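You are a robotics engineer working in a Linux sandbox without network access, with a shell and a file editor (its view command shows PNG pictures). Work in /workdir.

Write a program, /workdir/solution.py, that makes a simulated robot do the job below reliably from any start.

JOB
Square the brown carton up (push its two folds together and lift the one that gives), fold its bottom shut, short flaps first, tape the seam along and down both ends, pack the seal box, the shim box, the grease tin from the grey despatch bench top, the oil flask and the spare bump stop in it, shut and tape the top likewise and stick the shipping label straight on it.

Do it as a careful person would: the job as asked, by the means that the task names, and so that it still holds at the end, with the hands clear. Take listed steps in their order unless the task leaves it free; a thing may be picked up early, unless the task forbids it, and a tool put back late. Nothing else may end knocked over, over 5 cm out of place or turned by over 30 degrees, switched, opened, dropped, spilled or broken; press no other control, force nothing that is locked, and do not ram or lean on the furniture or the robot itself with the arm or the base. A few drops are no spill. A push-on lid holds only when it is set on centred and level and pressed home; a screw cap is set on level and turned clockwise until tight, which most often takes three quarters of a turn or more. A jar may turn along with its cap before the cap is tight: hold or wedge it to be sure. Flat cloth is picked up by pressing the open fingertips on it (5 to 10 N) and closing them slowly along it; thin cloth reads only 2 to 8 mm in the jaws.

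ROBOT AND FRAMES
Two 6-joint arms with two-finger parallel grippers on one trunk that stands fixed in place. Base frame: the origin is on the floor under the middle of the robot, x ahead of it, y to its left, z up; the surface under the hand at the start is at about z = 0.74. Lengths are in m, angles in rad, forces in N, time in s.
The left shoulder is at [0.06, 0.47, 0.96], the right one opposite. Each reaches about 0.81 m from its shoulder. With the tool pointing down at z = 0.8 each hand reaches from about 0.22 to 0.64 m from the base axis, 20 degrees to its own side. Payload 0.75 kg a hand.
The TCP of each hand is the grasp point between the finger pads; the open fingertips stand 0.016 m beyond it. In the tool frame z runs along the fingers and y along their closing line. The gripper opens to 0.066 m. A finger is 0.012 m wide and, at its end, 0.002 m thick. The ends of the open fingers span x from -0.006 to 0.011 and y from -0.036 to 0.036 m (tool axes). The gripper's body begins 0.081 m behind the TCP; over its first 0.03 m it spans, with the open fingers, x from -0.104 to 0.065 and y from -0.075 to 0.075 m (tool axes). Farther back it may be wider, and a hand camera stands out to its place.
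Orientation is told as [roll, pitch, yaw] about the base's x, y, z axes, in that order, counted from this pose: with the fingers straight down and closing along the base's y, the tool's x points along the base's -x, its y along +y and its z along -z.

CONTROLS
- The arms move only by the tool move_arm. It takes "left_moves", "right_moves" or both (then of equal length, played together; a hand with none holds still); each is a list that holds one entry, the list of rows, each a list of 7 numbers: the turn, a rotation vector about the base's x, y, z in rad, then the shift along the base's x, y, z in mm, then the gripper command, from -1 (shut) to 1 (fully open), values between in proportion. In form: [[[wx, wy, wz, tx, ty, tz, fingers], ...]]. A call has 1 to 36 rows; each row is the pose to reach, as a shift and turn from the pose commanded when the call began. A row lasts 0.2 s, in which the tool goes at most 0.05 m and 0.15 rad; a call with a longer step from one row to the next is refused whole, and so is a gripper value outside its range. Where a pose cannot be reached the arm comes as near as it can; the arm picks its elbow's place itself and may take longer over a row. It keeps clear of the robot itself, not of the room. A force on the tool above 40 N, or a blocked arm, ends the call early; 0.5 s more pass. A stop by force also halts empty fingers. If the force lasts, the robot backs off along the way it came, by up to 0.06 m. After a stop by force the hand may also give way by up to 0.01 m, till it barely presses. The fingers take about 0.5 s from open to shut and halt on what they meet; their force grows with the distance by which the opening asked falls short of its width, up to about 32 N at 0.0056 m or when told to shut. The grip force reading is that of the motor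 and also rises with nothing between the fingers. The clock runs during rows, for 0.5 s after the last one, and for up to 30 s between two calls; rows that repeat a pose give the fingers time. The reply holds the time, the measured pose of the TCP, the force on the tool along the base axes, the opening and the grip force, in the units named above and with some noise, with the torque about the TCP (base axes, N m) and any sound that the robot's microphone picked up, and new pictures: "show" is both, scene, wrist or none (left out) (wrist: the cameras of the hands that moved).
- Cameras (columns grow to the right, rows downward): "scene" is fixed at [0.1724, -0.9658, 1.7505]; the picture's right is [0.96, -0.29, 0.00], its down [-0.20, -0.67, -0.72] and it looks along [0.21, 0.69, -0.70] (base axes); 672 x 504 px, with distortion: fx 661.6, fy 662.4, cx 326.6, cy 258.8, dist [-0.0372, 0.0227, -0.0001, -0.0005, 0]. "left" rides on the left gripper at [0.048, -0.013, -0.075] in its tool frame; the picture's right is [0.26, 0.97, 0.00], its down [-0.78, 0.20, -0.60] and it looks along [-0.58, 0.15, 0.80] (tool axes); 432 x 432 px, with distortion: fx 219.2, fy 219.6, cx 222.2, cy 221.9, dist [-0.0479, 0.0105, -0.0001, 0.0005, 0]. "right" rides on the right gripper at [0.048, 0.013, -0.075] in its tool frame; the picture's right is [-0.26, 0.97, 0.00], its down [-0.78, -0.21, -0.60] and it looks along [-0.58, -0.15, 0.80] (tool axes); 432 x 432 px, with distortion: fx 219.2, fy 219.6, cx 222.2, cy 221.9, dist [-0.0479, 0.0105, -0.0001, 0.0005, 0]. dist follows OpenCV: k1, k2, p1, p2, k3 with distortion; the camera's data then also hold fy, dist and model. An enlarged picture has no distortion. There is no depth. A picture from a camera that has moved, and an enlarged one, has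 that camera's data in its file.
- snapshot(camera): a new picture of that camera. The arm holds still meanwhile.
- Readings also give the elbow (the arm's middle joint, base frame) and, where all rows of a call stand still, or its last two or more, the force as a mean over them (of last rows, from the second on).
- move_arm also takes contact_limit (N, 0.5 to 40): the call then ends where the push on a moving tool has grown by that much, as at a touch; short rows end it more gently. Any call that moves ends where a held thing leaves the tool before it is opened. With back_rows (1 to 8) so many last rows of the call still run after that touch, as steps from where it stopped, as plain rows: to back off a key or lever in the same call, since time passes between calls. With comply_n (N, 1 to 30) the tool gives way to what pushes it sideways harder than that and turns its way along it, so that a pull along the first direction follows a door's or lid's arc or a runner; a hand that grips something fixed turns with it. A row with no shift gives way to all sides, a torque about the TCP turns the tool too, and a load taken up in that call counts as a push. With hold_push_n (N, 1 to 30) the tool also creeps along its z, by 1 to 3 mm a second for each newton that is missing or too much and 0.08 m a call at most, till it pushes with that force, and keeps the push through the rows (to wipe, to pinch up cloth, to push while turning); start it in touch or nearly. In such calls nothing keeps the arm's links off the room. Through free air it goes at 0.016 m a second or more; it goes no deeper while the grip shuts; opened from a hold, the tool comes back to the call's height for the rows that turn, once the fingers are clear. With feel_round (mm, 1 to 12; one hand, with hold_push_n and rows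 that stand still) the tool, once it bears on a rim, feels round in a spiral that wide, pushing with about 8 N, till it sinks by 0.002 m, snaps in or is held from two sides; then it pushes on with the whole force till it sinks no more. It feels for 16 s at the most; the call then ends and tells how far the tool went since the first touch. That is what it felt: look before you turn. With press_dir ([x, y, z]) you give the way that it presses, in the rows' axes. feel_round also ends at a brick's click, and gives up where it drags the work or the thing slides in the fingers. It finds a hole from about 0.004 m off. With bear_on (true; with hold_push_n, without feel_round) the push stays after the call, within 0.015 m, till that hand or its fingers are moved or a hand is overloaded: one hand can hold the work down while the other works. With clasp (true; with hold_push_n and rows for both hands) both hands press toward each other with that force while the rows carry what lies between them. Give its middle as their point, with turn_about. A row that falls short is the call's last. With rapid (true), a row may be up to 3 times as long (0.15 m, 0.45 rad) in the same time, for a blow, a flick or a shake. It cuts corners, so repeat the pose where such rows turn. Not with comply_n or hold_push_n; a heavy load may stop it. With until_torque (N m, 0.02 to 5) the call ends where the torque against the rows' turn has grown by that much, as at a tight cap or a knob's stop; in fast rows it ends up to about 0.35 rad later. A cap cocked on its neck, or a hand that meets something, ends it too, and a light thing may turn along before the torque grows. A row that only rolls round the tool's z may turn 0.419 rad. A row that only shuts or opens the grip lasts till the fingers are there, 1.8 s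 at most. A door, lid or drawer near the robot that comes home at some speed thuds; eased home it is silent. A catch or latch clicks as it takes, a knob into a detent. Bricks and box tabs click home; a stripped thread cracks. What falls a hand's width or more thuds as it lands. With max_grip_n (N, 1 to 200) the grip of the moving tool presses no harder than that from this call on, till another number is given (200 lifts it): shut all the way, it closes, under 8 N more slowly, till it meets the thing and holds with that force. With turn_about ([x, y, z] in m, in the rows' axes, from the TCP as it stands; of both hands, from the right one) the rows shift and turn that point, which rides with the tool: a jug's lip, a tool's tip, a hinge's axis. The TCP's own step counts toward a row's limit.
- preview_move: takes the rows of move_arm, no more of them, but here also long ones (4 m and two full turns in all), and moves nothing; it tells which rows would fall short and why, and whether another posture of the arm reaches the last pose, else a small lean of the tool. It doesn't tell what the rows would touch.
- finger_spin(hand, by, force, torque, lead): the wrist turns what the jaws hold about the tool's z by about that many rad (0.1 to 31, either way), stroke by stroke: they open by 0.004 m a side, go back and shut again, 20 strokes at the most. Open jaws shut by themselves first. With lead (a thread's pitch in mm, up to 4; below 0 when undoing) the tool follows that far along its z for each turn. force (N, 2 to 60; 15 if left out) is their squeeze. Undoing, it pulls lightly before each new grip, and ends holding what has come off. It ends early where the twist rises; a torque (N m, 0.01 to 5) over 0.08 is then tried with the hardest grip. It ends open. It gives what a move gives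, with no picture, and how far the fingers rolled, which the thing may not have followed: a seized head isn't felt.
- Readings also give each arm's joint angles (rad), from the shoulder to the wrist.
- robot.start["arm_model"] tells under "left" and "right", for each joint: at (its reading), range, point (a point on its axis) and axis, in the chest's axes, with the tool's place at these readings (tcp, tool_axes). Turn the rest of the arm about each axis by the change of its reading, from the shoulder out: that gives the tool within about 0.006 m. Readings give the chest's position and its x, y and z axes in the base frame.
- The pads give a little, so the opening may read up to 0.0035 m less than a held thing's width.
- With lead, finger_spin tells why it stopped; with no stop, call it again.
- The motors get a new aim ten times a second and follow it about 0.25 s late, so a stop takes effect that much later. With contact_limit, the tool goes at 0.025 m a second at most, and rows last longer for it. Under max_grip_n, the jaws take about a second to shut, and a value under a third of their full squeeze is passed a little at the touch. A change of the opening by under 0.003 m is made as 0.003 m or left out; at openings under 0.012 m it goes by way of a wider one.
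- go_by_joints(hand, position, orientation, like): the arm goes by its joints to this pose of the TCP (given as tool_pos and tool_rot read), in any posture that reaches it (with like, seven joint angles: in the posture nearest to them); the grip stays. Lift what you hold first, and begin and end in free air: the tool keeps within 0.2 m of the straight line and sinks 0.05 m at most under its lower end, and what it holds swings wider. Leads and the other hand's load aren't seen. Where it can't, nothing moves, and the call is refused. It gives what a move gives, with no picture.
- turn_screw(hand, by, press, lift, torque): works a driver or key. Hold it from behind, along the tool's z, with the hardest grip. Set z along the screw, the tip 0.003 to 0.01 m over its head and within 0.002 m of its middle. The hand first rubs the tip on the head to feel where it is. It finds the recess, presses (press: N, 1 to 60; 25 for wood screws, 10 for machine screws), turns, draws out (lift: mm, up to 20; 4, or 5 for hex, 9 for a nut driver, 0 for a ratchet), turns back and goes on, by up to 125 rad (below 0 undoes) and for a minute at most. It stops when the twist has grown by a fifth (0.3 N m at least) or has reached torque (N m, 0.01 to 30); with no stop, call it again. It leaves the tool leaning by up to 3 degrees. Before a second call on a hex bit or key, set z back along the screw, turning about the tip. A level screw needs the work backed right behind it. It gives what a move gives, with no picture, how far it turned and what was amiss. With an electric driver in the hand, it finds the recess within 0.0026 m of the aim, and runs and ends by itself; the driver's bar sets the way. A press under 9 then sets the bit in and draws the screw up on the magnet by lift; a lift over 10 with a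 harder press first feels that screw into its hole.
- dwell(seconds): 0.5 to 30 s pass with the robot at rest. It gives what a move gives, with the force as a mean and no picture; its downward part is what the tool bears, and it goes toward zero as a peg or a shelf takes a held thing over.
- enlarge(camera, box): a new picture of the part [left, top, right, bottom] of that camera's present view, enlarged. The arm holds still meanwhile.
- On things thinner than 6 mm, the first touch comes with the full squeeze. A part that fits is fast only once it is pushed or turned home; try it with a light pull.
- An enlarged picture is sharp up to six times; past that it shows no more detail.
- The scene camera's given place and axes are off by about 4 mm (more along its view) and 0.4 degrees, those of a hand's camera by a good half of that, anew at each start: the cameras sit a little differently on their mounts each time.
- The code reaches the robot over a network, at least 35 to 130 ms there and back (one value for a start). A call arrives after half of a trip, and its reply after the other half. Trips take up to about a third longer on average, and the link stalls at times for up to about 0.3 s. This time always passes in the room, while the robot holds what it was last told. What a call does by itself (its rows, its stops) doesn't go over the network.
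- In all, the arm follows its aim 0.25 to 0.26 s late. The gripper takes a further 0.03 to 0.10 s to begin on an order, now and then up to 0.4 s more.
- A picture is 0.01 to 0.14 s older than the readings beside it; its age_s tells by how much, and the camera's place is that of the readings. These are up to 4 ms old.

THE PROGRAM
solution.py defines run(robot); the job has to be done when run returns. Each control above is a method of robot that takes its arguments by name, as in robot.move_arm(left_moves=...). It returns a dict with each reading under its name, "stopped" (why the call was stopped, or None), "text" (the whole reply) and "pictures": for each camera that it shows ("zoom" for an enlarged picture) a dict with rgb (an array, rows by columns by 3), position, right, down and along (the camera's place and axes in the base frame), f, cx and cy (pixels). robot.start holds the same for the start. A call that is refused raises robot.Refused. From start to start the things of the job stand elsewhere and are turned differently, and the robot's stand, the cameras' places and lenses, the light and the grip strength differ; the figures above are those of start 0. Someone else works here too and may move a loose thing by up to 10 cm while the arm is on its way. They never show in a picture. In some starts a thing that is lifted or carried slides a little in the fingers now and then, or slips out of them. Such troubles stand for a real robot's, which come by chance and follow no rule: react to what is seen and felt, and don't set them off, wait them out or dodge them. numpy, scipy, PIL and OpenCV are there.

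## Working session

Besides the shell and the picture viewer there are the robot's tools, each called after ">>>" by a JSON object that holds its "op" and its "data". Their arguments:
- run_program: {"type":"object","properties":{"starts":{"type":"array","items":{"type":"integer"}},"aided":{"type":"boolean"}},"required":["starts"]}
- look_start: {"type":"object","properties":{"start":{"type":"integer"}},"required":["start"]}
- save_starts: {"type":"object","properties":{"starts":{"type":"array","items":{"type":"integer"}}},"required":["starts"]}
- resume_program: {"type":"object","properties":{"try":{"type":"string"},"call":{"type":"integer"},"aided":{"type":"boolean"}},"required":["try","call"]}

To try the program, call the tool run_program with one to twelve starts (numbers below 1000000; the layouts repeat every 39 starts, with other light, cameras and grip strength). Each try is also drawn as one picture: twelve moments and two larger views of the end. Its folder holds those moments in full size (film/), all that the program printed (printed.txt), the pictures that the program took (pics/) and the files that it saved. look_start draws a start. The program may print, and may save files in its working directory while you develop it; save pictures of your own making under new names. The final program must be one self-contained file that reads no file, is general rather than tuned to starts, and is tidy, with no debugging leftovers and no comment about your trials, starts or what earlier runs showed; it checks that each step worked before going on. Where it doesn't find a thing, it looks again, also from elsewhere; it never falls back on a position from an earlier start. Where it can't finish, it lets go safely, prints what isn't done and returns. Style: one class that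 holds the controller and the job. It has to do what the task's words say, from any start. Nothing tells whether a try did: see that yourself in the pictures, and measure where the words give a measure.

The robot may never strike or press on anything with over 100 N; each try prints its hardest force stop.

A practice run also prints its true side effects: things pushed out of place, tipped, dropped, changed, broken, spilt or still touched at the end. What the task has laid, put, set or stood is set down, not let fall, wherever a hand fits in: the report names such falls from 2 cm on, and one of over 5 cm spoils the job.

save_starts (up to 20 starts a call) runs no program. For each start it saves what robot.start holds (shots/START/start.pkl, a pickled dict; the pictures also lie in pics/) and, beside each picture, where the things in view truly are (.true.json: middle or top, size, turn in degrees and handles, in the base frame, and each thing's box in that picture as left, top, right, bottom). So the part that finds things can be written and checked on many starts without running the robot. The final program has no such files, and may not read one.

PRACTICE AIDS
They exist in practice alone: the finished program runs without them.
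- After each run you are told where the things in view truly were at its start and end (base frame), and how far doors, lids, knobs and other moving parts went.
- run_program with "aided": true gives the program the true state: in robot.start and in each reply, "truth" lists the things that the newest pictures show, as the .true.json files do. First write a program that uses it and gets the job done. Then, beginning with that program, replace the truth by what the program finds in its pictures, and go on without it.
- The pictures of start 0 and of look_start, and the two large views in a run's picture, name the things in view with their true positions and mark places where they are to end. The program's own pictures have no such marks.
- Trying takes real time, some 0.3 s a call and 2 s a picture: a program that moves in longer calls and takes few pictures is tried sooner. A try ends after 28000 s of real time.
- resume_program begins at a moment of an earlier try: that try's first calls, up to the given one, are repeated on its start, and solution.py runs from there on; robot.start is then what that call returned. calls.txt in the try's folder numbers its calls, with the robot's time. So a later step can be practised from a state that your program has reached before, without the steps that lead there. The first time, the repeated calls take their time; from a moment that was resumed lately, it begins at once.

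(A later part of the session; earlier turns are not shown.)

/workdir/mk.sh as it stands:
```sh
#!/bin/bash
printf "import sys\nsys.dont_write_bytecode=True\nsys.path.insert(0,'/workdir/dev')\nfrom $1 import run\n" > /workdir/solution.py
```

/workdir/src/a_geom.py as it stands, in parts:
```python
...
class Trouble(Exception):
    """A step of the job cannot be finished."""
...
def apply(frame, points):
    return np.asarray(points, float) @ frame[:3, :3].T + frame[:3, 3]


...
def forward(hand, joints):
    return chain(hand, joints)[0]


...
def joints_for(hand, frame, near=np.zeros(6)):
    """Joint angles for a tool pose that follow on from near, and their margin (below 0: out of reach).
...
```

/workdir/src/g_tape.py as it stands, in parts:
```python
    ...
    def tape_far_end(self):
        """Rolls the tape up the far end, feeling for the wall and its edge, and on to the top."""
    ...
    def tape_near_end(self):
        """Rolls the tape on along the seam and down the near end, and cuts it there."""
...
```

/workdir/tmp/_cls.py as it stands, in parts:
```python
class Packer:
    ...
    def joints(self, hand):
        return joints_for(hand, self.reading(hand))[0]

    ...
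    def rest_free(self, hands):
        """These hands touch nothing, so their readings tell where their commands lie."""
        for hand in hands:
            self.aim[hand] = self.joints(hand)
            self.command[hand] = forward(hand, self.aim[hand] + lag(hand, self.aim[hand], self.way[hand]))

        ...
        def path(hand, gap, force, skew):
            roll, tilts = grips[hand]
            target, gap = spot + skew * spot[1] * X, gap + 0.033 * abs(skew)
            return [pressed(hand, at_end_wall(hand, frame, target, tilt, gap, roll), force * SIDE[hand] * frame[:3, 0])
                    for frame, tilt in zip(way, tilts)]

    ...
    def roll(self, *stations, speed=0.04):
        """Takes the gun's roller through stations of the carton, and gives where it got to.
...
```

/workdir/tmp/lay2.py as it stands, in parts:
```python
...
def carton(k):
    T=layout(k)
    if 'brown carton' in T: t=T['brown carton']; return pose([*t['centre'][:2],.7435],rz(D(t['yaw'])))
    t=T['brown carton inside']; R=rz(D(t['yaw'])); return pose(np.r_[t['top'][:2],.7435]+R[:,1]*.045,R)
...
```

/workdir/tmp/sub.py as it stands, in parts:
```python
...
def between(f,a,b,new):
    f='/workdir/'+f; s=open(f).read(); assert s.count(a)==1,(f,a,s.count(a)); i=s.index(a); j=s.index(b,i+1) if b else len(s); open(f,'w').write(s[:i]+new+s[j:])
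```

```bash
cd /workdir && cat src/d_look.py; cat sum.sh rolls.sh cfg.sh build.sh; cat runs/114_start22/log.txt | cut -c1-200 | tail -70
```

```text
    # ------------------------------------------------------------ looking

    def picture(self, camera, box=None):
        """A view through a camera, with the parts that the arms hide marked as not known."""
        if camera in SIDE:
            self.call("dwell", seconds=0.5)
        if box is None:
            reply = self.call("snapshot", camera=camera)
        else:
            reply = self.call("enlarge", camera=camera, box=[int(edge) for edge in box])
        picture = next(iter(reply["pictures"].values()))
        lens, rgb = straighten(picture)
        view = dict(lens=lens, camera=camera, mount=camera_pose(picture))
        if camera in SIDE:
            view.update(joints=self.joints(camera), mount=inverse(self.reading(camera)) @ view["mount"])
        eye, hidden = self.eye(view), np.zeros(rgb.shape[:2], np.uint8)
        grey = bench_colour(view, eye, rgb)
        self.grey[camera] = self.grey[camera] if grey is None else grey
        view.update(colour_maps(rgb, self.grey[camera]))
        for hand in SIDE:
            if hand == camera:
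                for side in (-1, 1):
                    finger = (FINGER_HULL + self.opening(hand) / 2 * Y) * [1, side, 1]
                    fill_hull(hidden, project(view, inverse(self.tool(hand)) @ eye, finger))
                continue
            for middle, radius in zip(*arm_balls(hand, self.joints(hand), self.opening(hand))):
                depth = (middle - eye[:3, 3]) @ eye[:3, 2]
                if depth > 0.02:
                    size = (radius + 0.015) / depth * view["lens"][0, 0]
                    pixel = np.clip(project(view, eye, middle), -9000, 9000).astype(int)
                    cv2.circle(hidden, pixel.tolist(), int(size), 1, -1)
        hidden &= (view["value"] < 0.7) & (view["tape"] < 0.5)
        view["known"] = 1 - cv2.dilate(hidden, np.ones((5, 5))).astype(np.float32)
        return view

    def eye(self, view, errors=None):
        """Where the view's camera truly was."""
        camera = view["camera"]
        errors = (errors or self.errors)[camera]
        mount = nudged(view["mount"], errors[12:])
        return true_pose(camera, errors, view["joints"]) @ mount if camera in SIDE else mount

    def above(self, views, names, height, low, high, step):
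        return from_above(views, [self.eye(view) for view in views], names, height, low, high, step)

    def facing(self, hand, place, target, roll=0.0):
        """Tool pose with the hand's camera at place, seeing target where the fingers leave its picture free."""
        mount = self.mount[hand]
        sight = axes(mount[:3, :3] @ [0, -0.4, 1], X)
        home = unit((shoulder(hand) - place) * [1, 1, 0])
        turn = axes(np.asarray(target) - place, rot(Z * roll) @ home - 0.3 * Z) @ sight.T
        return pose(place - turn @ mount[:3, 3], turn)

    def viewpoints(self, hand, target, places, rolls=(0, 0.6, -0.6, 1.2, -1.2), other=None):
        """Those poses for a look at target from these places that the arm can take in free air."""
        other = self.aim[OTHER[hand]] if other is None else joints_for(OTHER[hand], other)[0]
        for place in places:
            for roll in rolls:
                frame = self.facing(hand, np.array(place, float), target, roll)
                joints, margin = joints_for(hand, frame)
                if margin > 0.12 and self.clearance(hand, joints, other) > 0.035:
                    yield frame

    def look(self, hand, target, places):
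        """A view of target from the first of these places that the hand can get to, as a list."""
        for frame in self.viewpoints(hand, target, places):
            self.travel(grip={hand: 1}, **{hand: frame})
            return [self.picture(hand)]
        return []

    def withdraw(self, *hands):
        """Takes hands up and to their own sides."""
        self.travel(**{hand: pose([0.26, 0.36 * SIDE[hand] - 0.12, 1.06], TOOL_DOWN) for hand in hands})

    def overview(self):
        """Views that together show the whole bench."""
        views = []
        for hand, targets in (("right", [(0.42, -0.6), (0.48, -0.22)]),
                              ("left", [(0.36, -0.04), (0.55, 0.2), (0.32, 0.28)])):
            for x, y in targets:
                places = [(x - back, y + SIDE[hand] * 0.04, z) for back in (0.06, 0.1, 0.15) for z in (1.14, 1.2)]
                views += self.look(hand, [x, y, TABLE], places)
            self.withdraw(hand)
        return views + [self.picture("scene")]

    def views_of(self, target, hands, turn=0.0):
        """Views of target by those of these hands that are empty, each from its own side, and by the scene camera."""
        frames = {}
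        for hand in [hand for hand in hands if hand not in self.held]:
            way = bearing(shoulder(hand) - target) + SIDE[hand] * turn
            places = [target + out * heading(way + aside) + up * Z
                      for out, up in ((0.25, 0.29), (0.29, 0.26), (0.19, 0.35)) for aside in (0, 0.4, -0.4)]
            for frame in islice(self.viewpoints(hand, target, places, other=frames.get(OTHER[hand])), 1):
                frames[hand] = frame
        if frames:
            self.travel(grip=dict.fromkeys(frames, 1), **frames)
        return [self.picture(camera) for camera in [*frames, "scene"]]

    def calibrate(self, views):
        """Finds the flat carton and, from views of it in many postures, how the arms and cameras truly stand."""
        views = list(views)
        maps, grid = self.above(views, ["card"], TABLE + 0.007, (0.05, -0.75), (0.8, 0.25), 0.005)
        score, fold = match(maps, grid, BLANK, np.arange(-170, -9, 4) * DEG)
        if score < 0.4:
            raise Trouble("the flat carton was not found")
        middle, fold = fold[:3, 3], fold @ pose([-(LENGTH + WIDTH) / 2, 0, -0.007])
        chance = np.random.default_rng(0)
        for hand in ("right", "left"):
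            places = middle + chance.uniform([-0.28, -0.3, 0.22], [0.06, 0.36, 0.42], (150, 3))
            frames = list(self.viewpoints(hand, middle, places, (-1.3, -0.6, 0, 0.6, 1.3)))
            postures = np.array([joints_for(hand, frame)[0] for frame in frames]) * [2, 2, 2, 1, 1, 0.7]
            nearest, chosen = np.linalg.norm(postures - postures.mean(axis=0), axis=1), []
            for _ in range(7):
                chosen.append(nearest.argmax())
                nearest = np.minimum(nearest, np.linalg.norm(postures - postures[chosen[-1]], axis=1))
            for k in sorted(chosen, key=lambda k: postures[k, 5]):
                self.travel(**{hand: frames[k]})
                views.append(self.picture(hand))
            self.withdraw(hand)

        seen = {hand: np.zeros(18) for hand in SIDE}
        for hand in SIDE:
            seen[hand][12:15] = camera_shift([view for view in views if view["camera"] == hand])

        def errors(x):
            return dict(left=seen["left"] + x[4:22], right=seen["right"] + x[22:40], scene=np.r_[np.zeros(12), x[40:]])

        def scene(x):
            corner = 2 * DEG + x[3]
            return carton_panels(lying(slid(fold, x), corner), corner), [self.eye(view, errors(x)) for view in views]

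        arm = [0.012] * 3 + [0.05] * 3 + [0.007] * 3 + [0.01] * 3 + [0.0005] * 3 + [0.005] * 3
        spread = [0.05, 0.05, 0.2, 0.004] + arm + arm + [0.005] * 3 + [0.007] * 3
        x, share = fit_outline(views, scene, spread, (0.06, 0.04, 0.02, 0.01, 0.005, 0.003, 0.002))
        if share < 0.5:
            raise Trouble("the cameras' views of the flat carton do not agree")
        self.errors = errors(x)
        self.goal = {hand: self.tool(hand) for hand in SIDE}
        self.note_carton(lying(slid(fold, x), 2 * DEG), 2 * DEG, np.zeros(8))

    def note_carton(self, frame, corner, flaps):
        self.carton, self.corner, self.flaps = grounded(frame, corner, flaps), corner, np.array(flaps)
        self.blocks["carton"], self.postures = carton_block(self.carton, corner, flaps), [self.carton]

    def locate(self, hands=SIDE, corner=0.1, flaps=0.05):
        """Looks where the carton is and how it is folded. Corner and flaps tell how unsure these angles are.

        If it is not as expected, it is looked at from other sides, and other places and ways of being folded are tried.
        """

        def fit(frame, upper, spread):
            def state(x):
                angles = self.corner + x[3], np.r_[np.minimum(upper + x[4:], 92 * DEG), self.flaps[4:]]
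                return grounded(slid(frame, x), *angles), *angles

            spread = np.r_[spread[:4], spread[4:] if frame[2, 2] > 0.5 else [0.01] * 4]
            eyes = [self.eye(view) for view in views]
            x, score = fit_shape(views, eyes, lambda x: carton_panels(*state(x)), ("card", "tape"), spread)
            return score, state(x)

        narrow = np.r_[0.03, 0.03, 0.15, corner, np.broadcast_to(flaps, 4)]
        guesses = [(frame, self.flaps[:4], narrow) for frame in self.postures]
        for turn, least in ((0, 0.8), (0.6, 0.77), (-0.5, 0.72)):
            views = self.views_of(self.carton[:3, 3], hands, turn)
            score, found = max((fit(*guess) for guess in guesses), key=lambda result: result[0])
            if score > least:
                self.note_carton(*found)
                return
            wide = np.r_[0.05, 0.05, 0.3, 0.05 + corner, [0.2, 0.1] * 2]
            guesses = guesses[:len(self.postures)] + [(found[0], found[2][:4], wide)]
            guesses += [(slid(frame, [0, 0, angle]), self.flaps[:4], wide)
                        for frame in self.postures for angle in (-0.7, 0, 0.7)]
            if found[0][2, 2] > 0.5:
                guesses += [(found[0], SHUT * shut, wide) for shut in ([0, 0, 0, 0], [0, 1, 0, 1], [1, 1, 1, 1])]
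        raise Trouble("the carton was not found in a shape that it can have")

    def find_near(self, name, views, place, within=0.13, degrees=180, least=0.52):
        """Finds a thing near a place and heading, first roughly and then closely, and notes where it is."""
        length, width, height, pattern = THINGS[name]
        degrees = min(degrees, 60) if name == "label" else degrees
        rough, fine = (within, 0.003, np.arange(-degrees, degrees + 1, 10)), (0, 0.0012, np.arange(-10, 11))
        for extra, step, turns in (rough, fine):
            low, high = place[:2, 3] - (length + 0.02 + extra), place[:2, 3] + (length + 0.02 + extra)
            maps, grid = self.above(views, {part[0] for part in pattern}, TABLE + height, low, high, step)
            angles = [0] if length == width else bearing(place[:, 0]) + turns * DEG
            score, place = match(maps, grid, pattern, angles, length + 0.005)
        if score < least:
            return None
        self.places[name] = shifted(place, -height * Z)
        self.blocks[name] = thing_block(name, self.places[name])
        return self.places[name]

    def spot(self, name, views=None):
        """Looks for a thing where it was last, from above and from aside, else all over the bench."""
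        for again in (False, True):
            if again or name not in self.places:
                middle = pose([0.45, -0.55 if name == "tape gun" else 0.05, TABLE])
                views = self.overview() if again or not views else views
                if self.find_near(name, views, middle, 0.45, least=0.25) is None:
                    continue
            target = apply(self.places[name], THINGS[name][2] * Z)
            hand = min(SIDE, key=lambda hand: np.linalg.norm(target - shoulder(hand)) - 0.03 * SIDE[hand])
            way = bearing(shoulder(hand) - target)
            for aside, nearest, height in ((0, 0.04, 0.25), (1.2, 0.13, 0.3), (-1.2, 0.13, 0.3)):
                places = [target + (nearest + out) * heading(way + aside) + height * Z
                          for out in (0, 0.04, 0.08, 0.13, 0.18, -0.09)]
                if self.find_near(name, self.look(hand, target, places), self.places[name]) is not None:
                    return self.places[name]
        raise Trouble(f"the {name} was not found")
#!/bin/bash
# sum.sh run : one block per start
for d in $(ls -d /workdir/runs/$1_* | sort -V); do echo -n "== $(basename $d) "; grep -hE "CK|RECOVER|TROUBLE|END|Error|tape \[|\] label [-0-9N]|plan" $d/log.txt | sed "s/'attempt', //; s/'//g" | cut -c1-${2:-150} | awk '/CK/{printf "%s:%s ",$4,$5; c=1; next}{if(c)print ""; c=0; print}'; echo; done | grep -v '^$'
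for d in $(ls -d runs/$1_* | sort -V); do grep -E "locate|sight|true roller|tape \[|roll \[" $d/log.txt | sed 's/^\[[0-9 ]*\] *//' | python3 -c "
import sys,re
num=lambda s:[float(x) for x in re.findall(r'-?\d+\.?\d*',s)]
o=''
for l in sys.stdin:
    if l.startswith('locate'): e=num(l.split('err')[1])[:4]
    elif l.startswith('sight'): o+=f'\n  loc {e[1]:.0f} {e[3]:.0f} gun {num(l.split(\"err\")[1])[1]:.0f} y:'; n=0
    elif l.startswith('roll'): r=num(l)
    elif l.startswith('true'):
        v=num(l)
        if r[1] in(.009,.016,.045) or r[0] in(.04,-.1) or r[2]==88: o+=f' {v[1]:.0f}'
        if n==0 or r[1]==.016: c=f' carton {v[-4]:.0f} {v[-3]:.0f} {v[-1]}'
        if n==0: c0=c
        n+=1
        if r[0]==-.07: o+=c0+' ->'+c[7:]
    elif l.startswith('tape'): o+=' '+l.strip()[5:]
print('$d'[5:],o)"; done
#!/bin/bash
echo "$1" > /workdir/dev/cfg.json; /workdir/mk.sh j
#!/bin/bash
cd /workdir
{ cat <<'H'
"""Squares up a flat carton, tapes its bottom, packs five things in it, tapes its top and labels it."""

H
cat src/a_geom.py src/a_poses.py src/b_vision.py src/c_motion.py src/d_look.py src/e_bench.py src/f_carton.py src/g_tape.py src/h_job.py src/z_run.py; } > final.py
python3 -m py_compile final.py && wc -l final.py
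[774 1390]   roll [ 0.154  0.016 90.     0.     0.   ] -> [154.  -2.  16.] o0.0218
[775 1392]   roll [ 0.136  0.009 90.    -2.5    0.   ] -> [134.   1.   8.] o0.0220
[776 1395]   roll [ 0.134  0.045 90.    -4.5    0.   ] -> [121.   5.  43.] o0.0228
[777 1396]   roll [ 0.134  0.055 90.    -3.5    0.   ] -> [119.   5.  54.] o0.0228
[778 1397]   roll [ 0.134  0.06  90.    -3.5    0.   ] -> [115.   7.  61.] o0.0227
[779 1399] text heard: rip
[779 1399]   roll [ 0.107  0.066 88.     0.    -7.   ] -> [122.  -6.  53.] o0.0225
[780 1402] text heard: rip
[780 1402]   roll [ 0.04   0.066 80.    -1.    -8.   ] -> [34.  2. 64.] o0.0218
[784 1418] text heard: rip, rip, rip, rip
[785 1419]   roll [-0.1    0.066 35.    -1.    -6.5  ] -> [-106.    0.   57.] o0.0224
[786 1420] text heard: rip
[786 1420]   roll [-0.115  0.066 35.    -1.    -6.   ] -> [-122.   -1.   57.] o0.0224
[787 1421]   roll [-0.12   0.066 35.    -1.    -6.   ] -> [-127.   -0.   57.] o0.0224
[788 1422]   roll [-0.125  0.066 35.    -1.    -6.   ] -> [-142.   -4.   47.] o0.0220
[789 1424]   roll [-0.139  0.044 35.     3.     0.   ] -> [-130.    3.   43.] o0.0224
[790 1427] text heard: rip, snap, rip
[790 1427]   roll [-0.13   0.016 35.     5.     0.   ] -> [-119.    3.   16.] o0.0242
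[791 1430] text heard: snap
[791 1430]   roll [-0.13   0.017 56.     3.5    0.   ] -> [-120.    3.   16.] o0.0244
[792 1435]   roll [-0.07   0.125 66.     0.     0.   ] -> [-69.   4. 124.] o0.0239
[806 1469] locate [ 0.364 -0.107] -37 err [-4. -5.  3. -0.] moved [0. 0. 0.] th 92/92 [91 90 90 90] [90 90 90 90 90 90 90 90]
[806 1469]   share 0.93
[813 1478] tape [0. 1. 1.]
[813 1478] RECOVER the tape does not cover the seam and both ends ['attempt', 'seal']
[813 1478] L [0.21  0.028 0.971] e[-1.  0.  2.] F[ 0 -1  3] o0.0659 R [ 0.532 -0.281  0.924] e[ 0. -3. -6.] F[-13  -1   1] o0.0658
[821 1490] locate [ 0.364 -0.107] -37 err [-4. -5.  3. -0.] moved [ 0.  0. -0.] th 92/92 [92 92 91 91] [90 90 90 90 90 90 90 90]
[821 1490]   share 0.93
[828 1499] tape [0. 1. 1.]
[838 1513] locate [ 0.364 -0.107] -37 err [-4. -5.  3. -0.] moved [-0. -0.  0.] th 92/92 [90 90 90 90] [90 90 90 90 90 90 90 90]
[838 1513]   share 0.96
[841 1518] find tape gun [ 0.395 -0.592] -1 err [-3. -5.] 0 
[844 1525] find tape gun [ 0.395 -0.591] 0 err [-3. -4.] 1 
[847 1527] find tape gun [ 0.395 -0.593] 0 err [-3. -6.] 1 
[856 1551] sight 0.84 [ -6.8  -2.   -4.1  -0.1 -10.   -0.4] err (array([ 1., -7.,  0.]), array([-0., -0., -1.]))
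[857 1554]   roll [ 0.154  0.016 90.     0.     0.   ] -> [155.  -2.  17.] o0.0218
[858 1556]   roll [ 0.136  0.009 90.    -2.5    0.   ] -> [134.  -1.   7.] o0.0220
[859 1559] text heard: rip
[859 1559]   roll [ 0.134  0.045 90.    -4.5    0.   ] -> [120.   0.  43.] o0.0230
[860 1560]   roll [ 0.134  0.055 90.    -3.5    0.   ] -> [118.   3.  55.] o0.0230
[861 1561] text heard: rip
[861 1561]   roll [ 0.134  0.06  90.    -3.5    0.   ] -> [115.   3.  62.] o0.0228
[862 1562]   roll [ 0.107  0.066 88.     0.    -7.   ] -> [123.  -9.  54.] o0.0225
[863 1566] text heard: rip, rip
[863 1566]   roll [ 0.04   0.066 80.    -1.    -8.   ] -> [38.  0. 64.] o0.0218
[867 1582] text heard: rip, rip, rip, rip
[868 1583]   roll [-0.1    0.066 35.    -1.    -6.5  ] -> [-109.   -3.   55.] o0.0225
[869 1584] text heard: rip
[869 1584]   roll [-0.115  0.066 35.    -1.    -6.   ] -> [-123.   -3.   55.] o0.0225
[870 1585]   roll [-0.12   0.066 35.    -1.    -6.   ] -> [-128.   -4.   55.] o0.0225
[871 1586]   roll [-0.125  0.066 35.    -1.    -6.   ] -> [-142.   -6.   47.] o0.0220
[872 1588]   roll [-0.139  0.044 35.     3.     0.   ] -> [-131.    3.   42.] o0.0224
[873 1591] text heard: rip, snap, rip
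[873 1591]   roll [-0.131  0.016 35.     5.     0.   ] -> [-120.    1.   15.] o0.0239
[874 1594] text heard: snap
[874 1594]   roll [-0.131  0.017 56.     3.5    0.   ] -> [-121.    0.   14.] o0.0239
[875 1599]   roll [-0.07   0.125 66.     0.     0.   ] -> [-70.   0. 123.] o0.0237
[889 1632] locate [ 0.364 -0.107] -37 err [-4. -5.  3. -0.] moved [ 0.  0. -0.] th 92/92 [90 90 90 90] [90 90 90 90 90 90 90 90]
[889 1632]   share 0.94
[896 1642] tape [1. 1. 1.]
[897 1643] CK top 897 real 536
[903 1650] label None ([0.565, 0.151, 0.815], -106.0, 0)
[906 1654] find label [0.561 0.147] -16 err [-4. -4.] 0 
[910 1659] find label [0.562 0.146] -16 err [-3. -5.] 0 
[918 1675] find label NONE [0.525, 0.163, 0.991]
[962 1751] locate [ 0.364 -0.105] -37 err [-4. -5.  3. -0.] moved [-0.  1. -0.] th 92/92 [90 90 90 90] [90 90 90 90 90 90 90 90]
[962 1751]   share 0.91
[968 1756] label -2.0000000000000027 ([0.387, -0.068, 0.845], -127.0, 0)
[969 1757] CK label 969 real 114
[970 1760] END
```

```bash
cd /workdir && for d in $(ls -d runs/10[6-9]_* runs/11[0-5]_* | sort -V); do [ -f $d/log.txt ] && grep -E "roll \[|tape \[|heard" $d/log.txt | sed 's/^\[[0-9 ]*\] *//' | python3 -c "
import sys,re
num=lambda s:[float(x) for x in re.findall(r'-?\d+\.?\d*',s)]
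o='';h=''
for l in sys.stdin:
    if l.startswith('text'): h+=''.join(w[0] for w in re.findall('rip|snap',l)); continue
    if l.startswith('roll'):
        r=num(l)
        if r[1]==.016 and r[2]==90: o+='\n   '; o0=r[8]
        elif r[2]>=88: o+=f' {h}({r[5]:.0f},{r[7]:.0f},{(r[8]-o0)*1e4:.0f})'
        h=''
    elif l.startswith('tape'): o+=' '+l.strip()[5:]
if o: print('$d'[5:],o)"; done | cut -c1-190 | tail -90
```

```text
107_start0 
    (134,8,0) rr(126,45,4) (121,57,4) (119,61,0) (105,66,0) r(106,63,0) [1. 1. 1.]
    (134,7,0) rr(127,42,0) r(121,55,0) (118,61,0) (107,64,0) (107,61,0) [1. 1. 1.]
107_start16 
    (136,8,0) rr(128,45,3) (124,58,3) (120,63,3) (107,67,0) r(107,66,0) [1. 1. 1.]
    (137,8,0) rr(130,43,3) (125,57,3) (122,61,3) (110,65,0) r(112,63,0) [1. 1. 1.]
107_start18 
    (135,10,0) rr(127,46,4) (121,59,4) (115,64,4) r(122,59,4) [1. 1. 1.]
    (136,8,0) rr(129,43,4) (128,53,4) (123,61,4) (120,65,4) (110,70,4) r(110,67,0) [1. 1. 1.]
107_start19 
    (134,10,1) rr(120,46,12) (118,59,11) (115,63,9) (119,58,9) [1.   0.05 0.  ] [1.   0.05 0.  ]
    (134,9,1) r(121,47,11) (119,58,11) (116,62,9) (122,53,8) [1. 1. 1.]
    (134,7,2) r(120,43,11) r(118,54,11) (115,60,11) (118,56,8) [1. 1. 1.]
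107_start20 
    (136,10,0) rr(130,47,0) (123,61,0) (116,64,0) r(110,64,0) [1. 1. 1.]
    (137,7,0) rr(130,42,3) (125,56,3) (119,61,3) r(111,61,3) [1. 1. 1.]
108_start4 
    (136,6,0) rr(128,46,3) (125,57,3) (122,60,3) (111,65,0) r(109,65,0) [1. 1. 1.]
    (136,8,0) rr(128,43,3) (124,56,3) (121,59,3) (109,66,0) r(107,62,0) [1. 1. 1.]
108_start5 
    (134,9,0) r(121,47,7) (117,59,7) (115,64,7) r(120,57,5) [1. 1. 1.]
    (135,6,1) rr(121,41,11) (120,52,13) (116,59,11) r(120,54,11) [1. 1. 1.]
108_start7 
    (135,9,0) rr(126,47,2) (124,55,2) (119,62,2) (109,66,0) r(109,64,0) [1. 1. 1.]
    (137,8,0) rr(130,43,2) (124,56,2) (115,63,2) r(109,62,0) [1. 1. 1.]
108_start11 
    (133,9,0) rr(126,48,0) (121,59,0) (117,63,0) (105,68,-3) r(106,64,-3) [1. 1. 1.]
    (133,7,0) rr(124,42,3) (120,55,3) (118,59,3) (105,64,0) r(105,62,0) [1. 1. 1.]
108_start21 
    (136,9,0) rr(128,47,3) (123,58,3) (108,65,3) r(108,64,0) [1. 1. 1.]
    (136,7,0) rr(127,41,3) (122,55,3) (118,60,3) (108,63,3) r(109,61,0) [1. 1. 1.]
109_start4  [1. 1. 1.] [1. 1. 1.]
109_start13  [1. 1. 1.] [1. 1. 1.]
109_start15  [1. 1. 1.] [1. 1. 1.]
109_start17  [1. 1. 1.] [1. 1. 1.]
109_start25  [1. 1. 1.]
109_start29  [1. 1. 1.] [1. 1. 1.]
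109_start37  [1. 1. 1.] [1. 1. 1.]
114_start22 
    (133,10,2) r(120,47,10) (116,60,10) (115,62,10) (105,68,0) sr(105,67,0) [0. 1. 1.] [0. 1. 1.]
    (133,11,2) (119,51,10) r(114,61,12) r(119,56,10) [0.5 1.  1. ] [0.5 1.  1. ]
    r(134,8,0) (119,51,12) (115,60,12) (119,53,12) [1. 1. 1.]
    (134,8,2) (121,43,10) (119,54,10) (115,61,9) r(122,53,7) [0. 1. 1.] [0. 1. 1.]
    (134,7,2) r(120,43,12) (118,55,12) r(115,62,10) (123,54,7) [1. 1. 1.]
114_start23 
    (133,8,3) r(120,45,8) (117,58,8) (115,62,8) (105,66,3) r(104,64,0) [1. 1. 1.]
    (132,7,0) rr(119,42,8) r(116,56,5) (115,60,5) (103,65,0) (104,62,0) [1. 1. 1.]
114_start27 
    (139,11,0) r(132,53,1) r(124,63,2) (112,66,1) (114,64,1) [1. 1. 1.]
    (138,9,0) rr(131,46,3) (124,59,3) (110,63,1) r(109,62,0) [1. 1. 1.]
114_start51 
    (134,9,3) rr(125,47,6) (120,59,6) (108,65,3) r(108,64,3) [1. 1. 1.]
115_start22 
    (133,9,0) r(120,46,9) (116,60,9) (115,63,7) r(122,56,7) [1.   0.05 0.  ]
```

```bash
cd /workdir && cat dev/lab.py | head -80; ls dev | tr '\n' ' '; cat runs/115_start22/log.txt | cut -c1-170 | head -50
```

```text
"""dev wrapper round src/*: logging, truth, checkpoints"""
from scipy.optimize import least_squares
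import glob,pickle,os,sys,json,time
for _f in sorted(glob.glob('/workdir/src/*.py')):
    if os.path.basename(_f)[0] in 'ab': exec(compile(open(_f).read(),_f,'exec'))
_fs=[f for f in sorted(glob.glob('/workdir/src/*.py')) if os.path.basename(f)[0] not in 'abz']
_t=''.join(open(f).read() for f in _fs); open('/workdir/tmp/_cls.py','w').write(_t); exec(compile(_t,'/workdir/tmp/_cls.py','exec'))
_fit=fit_shape; LAST=[0]
def fit_shape(*a):
    r=_fit(*a); LAST[0]=r[1]; return r
np.set_printoptions(precision=3,suppress=True,linewidth=200)
WALLS=('front','right','back','left')
NOSAVE=('robot','out','views','raw')
class Lab(Packer):
    def __init__(s,robot,resume=None):
        s.robot=robot; s.out=open('log.txt','w'); s.views=[]
        if resume:
            s.__dict__.update(pickle.load(open(glob.glob(f'/workdir/runs/{resume[0]}/ck_{resume[1]}.pkl')[0],'rb'))); s.state.update(robot.start); s.postures=[getattr(s,"carton",None)]; return
        super().__init__(robot); s.n=0; s.truth={}; s.true_flaps=np.zeros(8); s.take(robot.start)
    def dry(s): return 'Fake' in str(s.robot)
    def p(s,*a): print(f'[{s.n} {s.state.get("time_s"):.0f}]',*a,file=s.out,flush=True)
    def take(s,r):
        s.fresh={t['name'].replace('brown carton ','').replace('brown ',''):t for t in r.get('truth',[]) or []}; s.truth.update(s.fresh)
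    def call(s,name,**k):
        r=super().call(name,**k); s.n+=1; s.take(r); s.raw=r
        ex=[l[:160] for l in r['text'].split('\n') if not l.startswith(('time_s','left_','right_','chest','left joints','right joints','taken','stops so')) and name!='enlarge']
        if ex: s.p('text',ex)
        return r
    def picture(s,camera,box=None):
        v=super().picture(camera,box); v['n']=s.n
        s.views.append(dict(n=s.n,camera=camera,box=box,picture=next(iter(s.raw['pictures'].values())),state={k:a for k,a in s.state.items() if k not in('pictures','text','truth')},truth=s.fresh,tag=getattr(s,'tag',''))); return v
    def st(s,*a,hands=SIDE):
        s.p(*a,*[f"{h[0].upper()} {s.tool(h)[:3,3]} e{((s.tool(h)-s.goal[h])[:3,3]*1e3).round(0)} F{np.round(s.state[h+'_force']).astype(int)} o{s.state[h+'_opening']:.4f}" for h in hands])
    def true_carton(s):
        """frame with z to the bottom flaps, corner angle, flaps (bottom, top)"""
        T=s.truth; th=[T[w]['now'] if w!='back wall' else 180-T[w]['now'] for w in('left wall','right wall','back wall') if w in T]; th=np.mean(th)*DEG if th else np.pi/2
        names=['carton','right wall','back wall','left wall']+[f'{w} {e} flap' for e in('bottom','top') for w in WALLS]
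        for k,n in enumerate(names[4:]):
            if n in T: s.true_flaps[k]=T[n]['now']*DEG
        M=carton_panels(np.eye(4),th,s.true_flaps)[0]; K=[k for k,n in enumerate(names) if n in T]
        if len(K)<3: return None,th,s.true_flaps
        A=M[K]; B=np.array([T[names[k]]['centre'] for k in K]); R=Rotation.align_vectors(B-B.mean(0),A-A.mean(0))[0].as_matrix()
        return pose(B.mean(0)-R@A.mean(0),R),th,s.true_flaps.copy()
    def tell(s,tag='',cams=('scene',)):
        if cams: s.truth={}
        for c in cams: s.picture(c)
        C,th,f=s.true_carton(); T=s.truth; fl=' '.join(e[0]+'['+' '.join(f"{T[f'{w} {e} flap']['now']:.0f}" if f'{w} {e} flap' in T else '?' for w in WALLS)+']' for e in('bottom','top'))
        s.p(tag,*(() if C is None else ('TRUE',C[:3,3],f'{bearing(C[:3,0])/DEG:.1f}','z',C[:3,2].round(2))),f'th{th/DEG:.0f}',fl); return C,th,f
    def ck(s,name,*a):
        s.call('dwell',seconds=0.5); d={k:v for k,v in s.__dict__.items() if k not in NOSAVE}; d['state']={k:v for k,v in s.state.items() if k!='pictures'}
        pickle.dump(d,open(f'ck_{name}.pkl','wb')); s.p('CK',name,s.n,*a)
    def save(s): pickle.dump(dict(views=s.views,**{k:v for k,v in s.__dict__.items() if k in('errors','grey','mount','fold','carton','blocks','places')}),open('views.pkl','wb'))
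class Replay(Lab):
    """offline access to the pictures of a run"""
    def __init__(s,run):
        s.dir=glob.glob(f'/workdir/runs/{run}')[0]; d=pickle.load(open(s.dir+'/views.pkl','rb')); s.saved=d.pop('views'); s.__dict__.update(d); s.n=0; s.out=sys.stdout; s.truth={}; s.true_flaps=np.zeros(8)
        for v in s.saved: s.truth.update(v['truth'])
    def call(s,name,**k): return dict(pictures={'x':s.cur['picture']})
    def get(s,v):
        s.cur=v; s.state=v['state']; w=Packer.picture(s,v['camera']); w.update(n=v['n'],raw=v,tag=v['tag'],level=s.grey[v['camera']]); return w
def rgb_of(view):
    p=view['raw']['picture']; L=view['lens']
    return cv2.undistort(p['rgb'],L+np.diag([0,p['fy']-p['f'],0]),np.array(p['dist'],float),None,L) if 'dist' in p else p['rgb'].copy()
def sheet(ims,cols,path='/workdir/tmp/m1.png',scale=1.):
    ims=[cv2.resize(i,None,fx=scale,fy=scale,interpolation=cv2.INTER_AREA) for i in ims]
    h=max(i.shape[0] for i in ims); w=max(i.shape[1] for i in ims); M=np.zeros((h*-(-len(ims)//cols),w*cols,3),np.uint8)
    for k,i in enumerate(ims): M[k//cols*h:k//cols*h+i.shape[0],k%cols*w:k%cols*w+i.shape[1]]=i if i.ndim==3 else i[...,None]
    cv2.imwrite(path,M[...,::-1])
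def overlay(s,view,boxes):
    im=rgb_of(view); im[view['known']<.5]=im[view['known']<.5]//2+np.uint8([0,0,70])
    if boxes is not None:
        w,sp,px,n=outline(view,s.eye(view),boxes); o=warm_edges(view,px,n,2.)
        for u,k in zip(px,o): cv2.circle(im,np.round(u).astype(int).tolist(),1,(0,255,0) if np.isfinite(k) else (255,0,255),-1)
    return im
base.py body.py cal.pkl cart.py cfg.json dry.py dryq.py e1.py e10.py e11.py e12.py e2.py e3.py e4.py e5.py e6.py e7.py e8.py e9.py f1.py f10.py f11.py f12.py f13.py f14.py f15.py f2.py f3.py f4.py f5.py f6.py f7.py f8.py f9.py g.py h1.py h2.py j.py lab.py m.py mot.py off.py p1.py p2.py p3.py p4.py p5.py plot.py [284 488] locate [ 0.365 -0.105] -38 err [-4. -5.  0. -0.] moved [-5. -5.  0.] th 88/88 [ 0 87 -1 87] [ 0 94  0 89  0  0  0  0]
[284 488]   share 0.87
[295 508] locate [ 0.368 -0.105] -36 err [-4. -6.  1. -0.] moved [ 3. -0.  2.] th 88/88 [90 90 90 90] [90 94 90 90  0  0  2  0]
[295 508]   share 0.98
[298 513] find tape gun [ 0.366 -0.581] -2 err [-2. -6.] 0 
[301 520] find tape gun [ 0.365 -0.58 ] -1 err [-3. -5.] 1 
[305 523] find tape gun [ 0.364 -0.583] -2 err [-4. -8.] 0 
[314 547] sight 0.83 [ -8.8  -1.6  -2.1  -0.1 -11.2  -0.5] err (array([ 0., -7.,  0.]), array([-0., -0., -1.]))
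[315 550]   roll [ 0.154  0.016 90.     0.     0.   ] -> [155.  -2.  13.] o0.0218
[316 550]       true roller [156.  -1.  13.] dip 90 axle [-0.02 -1.   -0.  ] carton [ 0.  6. -0.] 0.2
[317 552]   roll [ 0.136  0.009 90.    -2.5    0.   ] -> [133.   2.   9.] o0.0218
[318 552]       true roller [136.   2.   8.] dip 89 axle [-0. -1.  0.] carton [ 0.  6. -0.] 0.2
[319 555] text heard: rip
[319 555]   roll [ 0.133  0.045 90.    -4.5    0.   ] -> [120.   5.  46.] o0.0227
[320 555]       true roller [137.   5.  43.] dip 85 axle [ 0.01 -1.   -0.  ] carton [ 0.  6. -0.] 0.2
[321 556]   roll [ 0.133  0.055 90.    -3.5    0.   ] -> [116.   7.  60.] o0.0227
[322 556]       true roller [133.   6.  56.] dip 86 axle [-0. -1. -0.] carton [ 0.  6. -0.] 0.2
[323 557]   roll [ 0.133  0.06  90.    -3.5    0.   ] -> [115.   6.  63.] o0.0225
[324 557]       true roller [132.   6.  60.] dip 86 axle [-0.01 -1.   -0.  ] carton [ 0.  6. -0.] 0.2
[325 559] text heard: rip
[325 559]   roll [ 0.106  0.066 88.     0.    -7.   ] -> [122.  -5.  56.] o0.0225
[326 559]       true roller [135.  -2.  53.] dip 82 axle [-0.03 -1.    0.02] carton [ 0.  6. -0.] 0.2
[327 562] text heard: rip
[327 562]   roll [ 0.04   0.066 80.    -1.    -8.   ] -> [36.  2. 63.] o0.0218
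[328 562]       true roller [ 35. -37.  68.] dip 80 axle [-0.02 -0.98  0.21] carton [-0.  5. -1.] 0.3
[332 579] text heard: snap
[333 580]   roll [-0.1    0.066 35.    -1.    -6.5  ] -> [-109.    1.   60.] o0.0220
[334 580]       true roller [-110.  -44.   67.] dip 35 axle [-0.21 -0.97  0.14] carton [-0.  5. -1.] 0.3
[335 581]   roll [-0.115  0.066 35.    -1.    -6.   ] -> [-128.   -0.   58.] o0.0220
[336 581]       true roller [-138.  -47.   54.] dip 39 axle [-0.22 -0.97  0.14] carton [-0.  5. -1.] 0.3
[337 582]   roll [-0.12   0.066 35.    -1.    -6.   ] -> [-136.    0.   50.] o0.0218
[338 582]       true roller [-143.  -46.   51.] dip 39 axle [-0.23 -0.96  0.14] carton [-0.  5. -1.] 0.3
[339 584]   roll [-0.133  0.044 35.     3.     0.   ] -> [-127.    4.   45.] o0.0223
[340 584]       true roller [-139.  -41.   42.] dip 39 axle [-0.21 -0.96  0.16] carton [-0.  5. -1.] 0.3
[341 587]   roll [-0.127  0.016 35.     5.     0.   ] -> [-110.   12.   38.] o0.0241
[342 587]       true roller [-140.  -50.   25.] dip 42 axle [-0.36 -0.92  0.14] carton [ 1.  4. -1.] 0.3
[343 590]   roll [-0.127  0.017 56.     3.5    0.   ] -> [-113.    7.   29.] o0.0231
[344 590]       true roller [-142.  -57.   33.] dip 60 axle [-0.27 -0.92  0.28] carton [ 5.  4. -1.] 0.2
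[345 595]   roll [-0.07   0.125 66.     0.     0.   ] -> [-72.   2. 126.] o0.0218
[346 595]       true roller [-84. -46. 132.] dip 67 axle [-0.09 -0.96  0.26] carton [ 5.  4. -1.] 0.3
[360 630] locate [ 0.371 -0.109] -36 err [-4. -5.  1. -0.] moved [ 3. -4.  0.] th 92/91 [90 90 90 90] [90 94 90 90  1  0  2  0]
[360 630]   share 0.95
[367 639] tape [1.   0.05 0.  ]
[367 639] RECOVER the tape does not cover the seam and both ends ['attempt', 'seal']
[367 639] L [0.216 0.024 1.052] e[-1.  0.  1.] F[  2 -12   2] o0.0659 R [ 0.518 -0.301  1.011] e[ 3. -2. -2.] F[-10  -1   0] o0.0658
```

```bash
cd /workdir && cat > dev/p6.py <<'E'
def force6(s):
    gun=s.held['right'][1]; q=s.joints('right'); qc=joints_for('right',s.command['right'],q)[0]
    P=apply(gun,ROLLER); lev=np.array([apply(forward('right',q+d),P)-apply(forward('right',q),P) for d in 1e-4*np.eye(6)])/1e-4@s.carton[:3,:3]
    tau=(qc-q-lag('right',q,np.zeros(6)))*STIFFNESS
    return (tau/lev[:,0]).round(1)[[0,3,5]], lev[[0,3,5],0].round(2)
def far(s):
    for dip,z in ((90,.009),(98,.009),(82,.009)):
        s.p('=== dip',dip)
        s.roll((AT_END + 0.022, AT_TOP + 0.025, dip, 0, 0), (AT_END + 0.018, 0.016, dip, 0, 0), speed=0.08)
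        s.rest_free(['right'])
        wall = s.roll((AT_END + 0.005, z, dip, 0, 0), (AT_END, z, dip, -2.5, 0), speed=0.025)[0]; s.p('     F',*force6(s))
        for f in (3.5,4.5,5.5,6.5,8):
            s.roll((wall,z,dip,-f,0),speed=.03); s.p('     F',*force6(s))
        s.roll((AT_END + 0.022, 0.016, dip, 0, 0))
    raise KeyboardInterrupt
J.tape_far_end=far
E
./cfg.sh '{"resume":["114_start22","short1"],"stop":"bottom","fatal":1,"rolls":2,"patch":"p6"}'
```

```text
(no output)
```

>>> {"op": "resume_program", "data": {"try": "114_start22", "call": 270, "aided": true}}

```text
start 22: the program ran to its end; ended at 594 s after 92 calls; force stops 0; side effects: w carton back bottom is still touched; w carton front bottom is still touched; w gun is still touched; picture: runs/116_start22/film.png
truly, at the start (base frame, m): brown carton middle [0.433, -0.148, 0.742], turned -77.0 degrees; seal box middle [0.294, 0.257, 0.756], turned 105.0 degrees; brown carton inside top [0.389, -0.158, 0.828], turned -77.0 degrees; shim box middle [0.262, 0.017, 0.751], turned 24.0 degrees; grease tin middle [0.274, 0.134, 0.753], turned 85.0 degrees; oil flask middle [0.434, 0.192, 0.755], turned 131.0 degrees; spare bump stop middle [0.354, 0.09, 0.76], turned -171.0 degrees; shipping label middle [0.565, 0.151, 0.815], turned -106.0 degrees; brown carton left bottom flap middle [0.337, -0.134, 0.749], turned to 0.0 degrees (shut 90.0, open 0.0); brown carton front bottom flap middle [0.341, -0.169, 0.742], turned to 0.0 degrees (shut 90.0, open 0.0); brown carton left wall middle [0.425, -0.114, 0.749], turned to 2.0 degrees (shut 90.0, open 0.0); brown carton back bottom flap middle [0.379, -0.335, 0.752], turned to 0.0 degrees (shut 90.0, open 0.0); brown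 carton left top flap middle [0.512, -0.094, 0.749], turned to 0.0 degrees (shut 90.0, open 0.0); brown carton front top flap middle [0.524, -0.127, 0.742], turned to 0.0 degrees (shut 90.0, open 0.0); brown carton back wall middle [0.471, -0.314, 0.752], turned to 178.0 degrees (shut 90.0, open 0.0); brown carton right bottom flap middle [0.391, -0.368, 0.745], turned to -0.0 degrees (shut 90.0, open 0.0)
truly, at the end (base frame, m): brown carton middle [0.32, -0.173, 0.876], turned -35.0 degrees; seal box middle [0.387, 0.343, 0.756], turned 116.0 degrees; brown carton inside top [0.37, -0.102, 0.921], turned -35.0 degrees; shim box middle [0.466, 0.265, 0.751], turned -169.0 degrees; oil flask middle [0.522, 0.346, 0.755], turned 161.0 degrees; shipping label middle [0.565, 0.151, 0.815], turned -106.0 degrees; brown carton left bottom flap middle [0.308, -0.059, 0.923], turned to 90.1 degrees (shut 90.0, open 0.0); brown carton back bottom flap middle [0.4, -0.07, 0.927], turned to 90.3 degrees (shut 90.0, open 0.0); brown carton front bottom flap middle [0.345, -0.138, 0.927], turned to 90.3 degrees (shut 90.0, open 0.0); red tape gun middle [0.526, -0.218, 1.031], turned -54.0 degrees; brown carton right bottom flap middle [0.438, -0.149, 0.92], turned to 94.2 degrees (shut 90.0, open 0.0); brown carton back wall middle [0.425, -0.035, 0.876], turned to 92.0 degrees (shut 90.0, open 0.0); brown carton right wall middle [0.472, -0.175, 0.876], turned to 88.0 degrees (shut 90.0, open 0.0); brown carton left top flap middle [0.274, -0.033, 0.787], turned to 0.1 degrees (shut 90.0, open 0.0); brown carton front top flap middle [0.321, -0.172, 0.783], turned to 1.3 degrees (shut 90.0, open 0.0); brown carton right top flap middle [0.472, -0.175, 0.787], turned to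 0.1 degrees (shut 90.0, open 0.0)
truly, parts that move: brown carton left bottom flap turns from 90 (shut) to 0 (open) degrees: 0 at the start, 0 to 90.1 on the way, 90.1 at the end; brown carton front bottom flap turns from 90 (shut) to 0 (open) degrees: 0 at the start, -0.2 to 90.3 on the way, 90.3 at the end; brown carton left wall turns from 90 (shut) to 0 (open) degrees: 2 at the start, 2 to 90.6 on the way, 88 at the end; brown carton back bottom flap turns from 90 (shut) to 0 (open) degrees: 0 at the start, 0 to 90.3 on the way, 90.3 at the end; brown carton left top flap turns from 90 (shut) to 0 (open) degrees: 0 at the start, 0 to 0.1 on the way, 0.1 at the end; brown carton front top flap turns from 90 (shut) to 0 (open) degrees: 0 at the start, -1.7 to 1.4 on the way, 1.3 at the end; brown carton back wall turns from 90 (shut) to 0 (open) degrees: 178 at the start, 89.4 to 178 on the way, 92 at the end; brown carton right bottom flap turns from 90 (shut) to 0 (open) degrees: -0 at the start, -0 to 94.4 on the way, 94.2 at the end
```

```bash
cd /workdir && sed -n '/sight/,$p' runs/116_start22/log.txt | cut -c1-120 | sed 's/^\[[0-9 ]*\] *//; s/axle.*//' | tr '\n' ' ' | sed 's/roll \[/\nroll [/g; s/===/\n===/g; s/  */ /g'
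```

```text
sight 0.84 [ -7. -1.4 -2.6 -0.2 -10.9 -0.5] err (array([-0., -8., 0.]), array([-0., -0., -1.])) 
=== dip 90 
roll [ 0.154 0.016 90. 0. 0. ] -> [155. -3. 15.] o0.0218 true roller [154. 0. 15.] dip 90 
roll [ 0.136 0.009 90. -2.5 0. ] -> [133. 1. 9.] o0.0220 true roller [138. 1. 7.] dip 89 F [-2.4 -2.5 -2.9] [-0.49 -0.3 -0.13] 
roll [ 0.133 0.009 90. -3.5 0. ] -> [129. 4. 9.] o0.0221 true roller [136. 4. 8.] dip 88 F [-3.3 -2.5 -3.9] [-0.49 -0.3 -0.13] text heard: rip 
roll [ 0.133 0.009 90. -4.5 0. ] -> [121. 6. 11.] o0.0228 true roller [137. 9. 7.] dip 86 F [-3.4 -3.6 -3.6] [-0.49 -0.3 -0.13] 
roll [ 0.133 0.009 90. -5.5 0. ] -> [118. 5. 11.] o0.0231 true roller [136. 10. 6.] dip 85 F [-4. -4.7 -4.5] [-0.49 -0.3 -0.13] 
roll [ 0.133 0.009 90. -6.5 0. ] -> [118. 5. 11.] o0.0231 true roller [137. 5. 6.] dip 85 F [-4.9 -7.1 -5.2] [-0.49 -0.31 -0.13] 
roll [ 0.133 0.009 90. -8. 0. ] -> [107. 8. 11.] o0.0249 true roller [139. -3. 6.] dip 82 F [-5.3 -6.4 -6.1] [-0.49 -0.31 -0.13] 
roll [ 0.158 0.016 90. 0. 0. ] -> [159. -0. 20.] o0.0218 true roller [160. -1. 16.] dip 90 
=== dip 98 
roll [ 0.154 0.016 98. 0. 0. ] -> [157. 1. 16.] o0.0218 true roller [158. -3. 11.] dip 97 
roll [ 0.136 0.009 98. -2.5 0. ] -> [134. 1. 10.] o0.0218 true roller [137. -3. 6.] dip 97 F [-3. -1.2 -3.4] [-0.48 -0.28 -0.12] 
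roll [ 0.134 0.009 98. -3.5 0. ] -> [125. 2. 11.] o0.0225 true roller [137. -2. 3.] dip 95 F [-3. -2.1 -3.3] [-0.48 -0.28 -0.12] 
roll [ 0.134 0.009 98. -4.5 0. ] -> [121. 3. 11.] o0.0228 true roller [137. -4. 2.] dip 93 F [-3.4 -3.1 -3.9] [-0.49 -0.28 -0.12] 
roll [ 0.134 0.009 98. -5.5 0. ] -> [118. 3. 11.] o0.0232 true roller [137. -2. 1.] dip 93 F [-4.1 -4.7 -4.3] [-0.49 -0.29 -0.12] 
roll [ 0.134 0.009 98. -6.5 0. ] -> [117. 5. 11.] o0.0235 true roller [137. -1. 1.] dip 92 F [-4.6 -5.6 -5.4] [-0.49 -0.29 -0.12] 
roll [ 0.134 0.009 98. -8. 0. ] -> [103. 9. 12.] o0.0255 true roller [139. -12. -1.] dip 89 F [-4. -6.4 -5.8] [-0.49 -0.29 -0.12] 
roll [ 0.158 0.016 98. 0. 0. ] -> [157. -1. 20.] o0.0218 true roller [160. -16. 12.] dip 97 
=== dip 82 
roll [ 0.154 0.016 82. 0. 0. ] -> [150. 0. 18.] o0.0218 true roller [152. -15. 10.] dip 82 
roll [ 0.136 0.009 82. -2.5 0. ] -> [134. 1. 9.] o0.0218 true roller [139. -12. 1.] dip 80 F [-1.9 -5. -2.4] [-0.49 -0.31 -0.13] 
roll [ 0.134 0.009 82. -3.5 0. ] -> [129. 2. 9.] o0.0220 true roller [138. -11. 1.] dip 79 F [-2.6 -4.8 -3.7] [-0.49 -0.31 -0.13] 
roll [ 0.134 0.009 82. -4.5 0. ] -> [122. 4. 8.] o0.0225 true roller [137. -9. -0.] dip 78 F [-2.6 -7.2 -3.5] [-0.49 -0.31 -0.13] 
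roll [ 0.134 0.009 82. -5.5 0. ] -> [113. 7. 8.] o0.0234 true roller [137. -5. -1.] dip 76 F [-2.6 -7.1 -3.6] [-0.49 -0.31 -0.13] 
roll [ 0.134 0.009 82. -6.5 0. ] -> [113. 7. 8.] o0.0235 true roller [138. -5. -1.] dip 76 F [-3.8 -7.8 -4.7] [-0.49 -0.31 -0.13] 
roll [ 0.134 0.009 82. -8. 0. ] -> [112. 6. 8.] o0.0235 true roller [139. -4. -1.] dip 76 F [-5.5 -8.8 -6.5] [-0.49 -0.31 -0.13] 
roll [ 0.158 0.016 82. 0. 0. ] -> [159. 1. 18.] o0.0218 true roller [162. -11. 8.] dip 82 
```

```bash
cd /workdir && python3 - <<'E'
import sys; sys.path.insert(0,'tmp')
from sub import *
between('src/g_tape.py','    def tape_far_end(self):','    def tape_near_end(self):','''    def tape_far_end(self):
        """Rolls the tape up the far end, feeling for the wall and its edge, and on to the top.

        Where the push pries the fingers apart, the hand goes on by as much, so that the roller still presses enough.
        """
        self.roll((AT_END + 0.022, AT_TOP + 0.025, 90, 0, 0), (AT_END + 0.018, 0.016, 90, 0, 0), speed=0.08)
        self.rest_free(["right"])
        wall = self.roll((AT_END + 0.005, 0.009, 90, 0, 0), (AT_END, 0.009, 90, -2.5, 0), speed=0.025)[0]
        pried = np.clip(wall - 0.005 - self.roll((wall, 0.009, 90, -4.5, 0), speed=0.03)[0], 0, 0.007)
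        self.roll(*[(wall - pried, z + pried / 2, 90, -4.5, 0) for z in (0.009, 0.045)], speed=0.03)
        for z in np.arange(-0.012, 0.015, 0.005):
            if self.roll((wall, AT_TOP + z, 90, -3.5, 0), speed=0.03)[0] < wall - 0.023:
                break
        self.roll((wall - 0.027, AT_TOP, 88, 0, -7), speed=0.025)
        if self.roll((0.04, AT_TOP, 80, -1, -8))[0] > 0.075:
            raise Trouble("the roller does not run along the seam")

''')
E
grep -n "def tape_near_end" src/g_tape.py; ./cfg.sh '{"resume":["114_start22","short1"],"stop":"bottom","fatal":1,"rolls":2}'; cat > tmp/rl.sh <<'E'
sed -n '/sight/,$p' runs/$1/log.txt | cut -c1-130 | sed 's/^\[[0-9 ]*\] *//; s/axle.*//; s/true roller/T/; s/text heard:/H/' | tr '\n' ' ' | sed 's/roll \[/\n[/g; s/===/\n===/g; s/  */ /g; s/locate/\nlocate/g' | cut -c1-200; echo
E
```

```text
86:    def tape_near_end(self):
```

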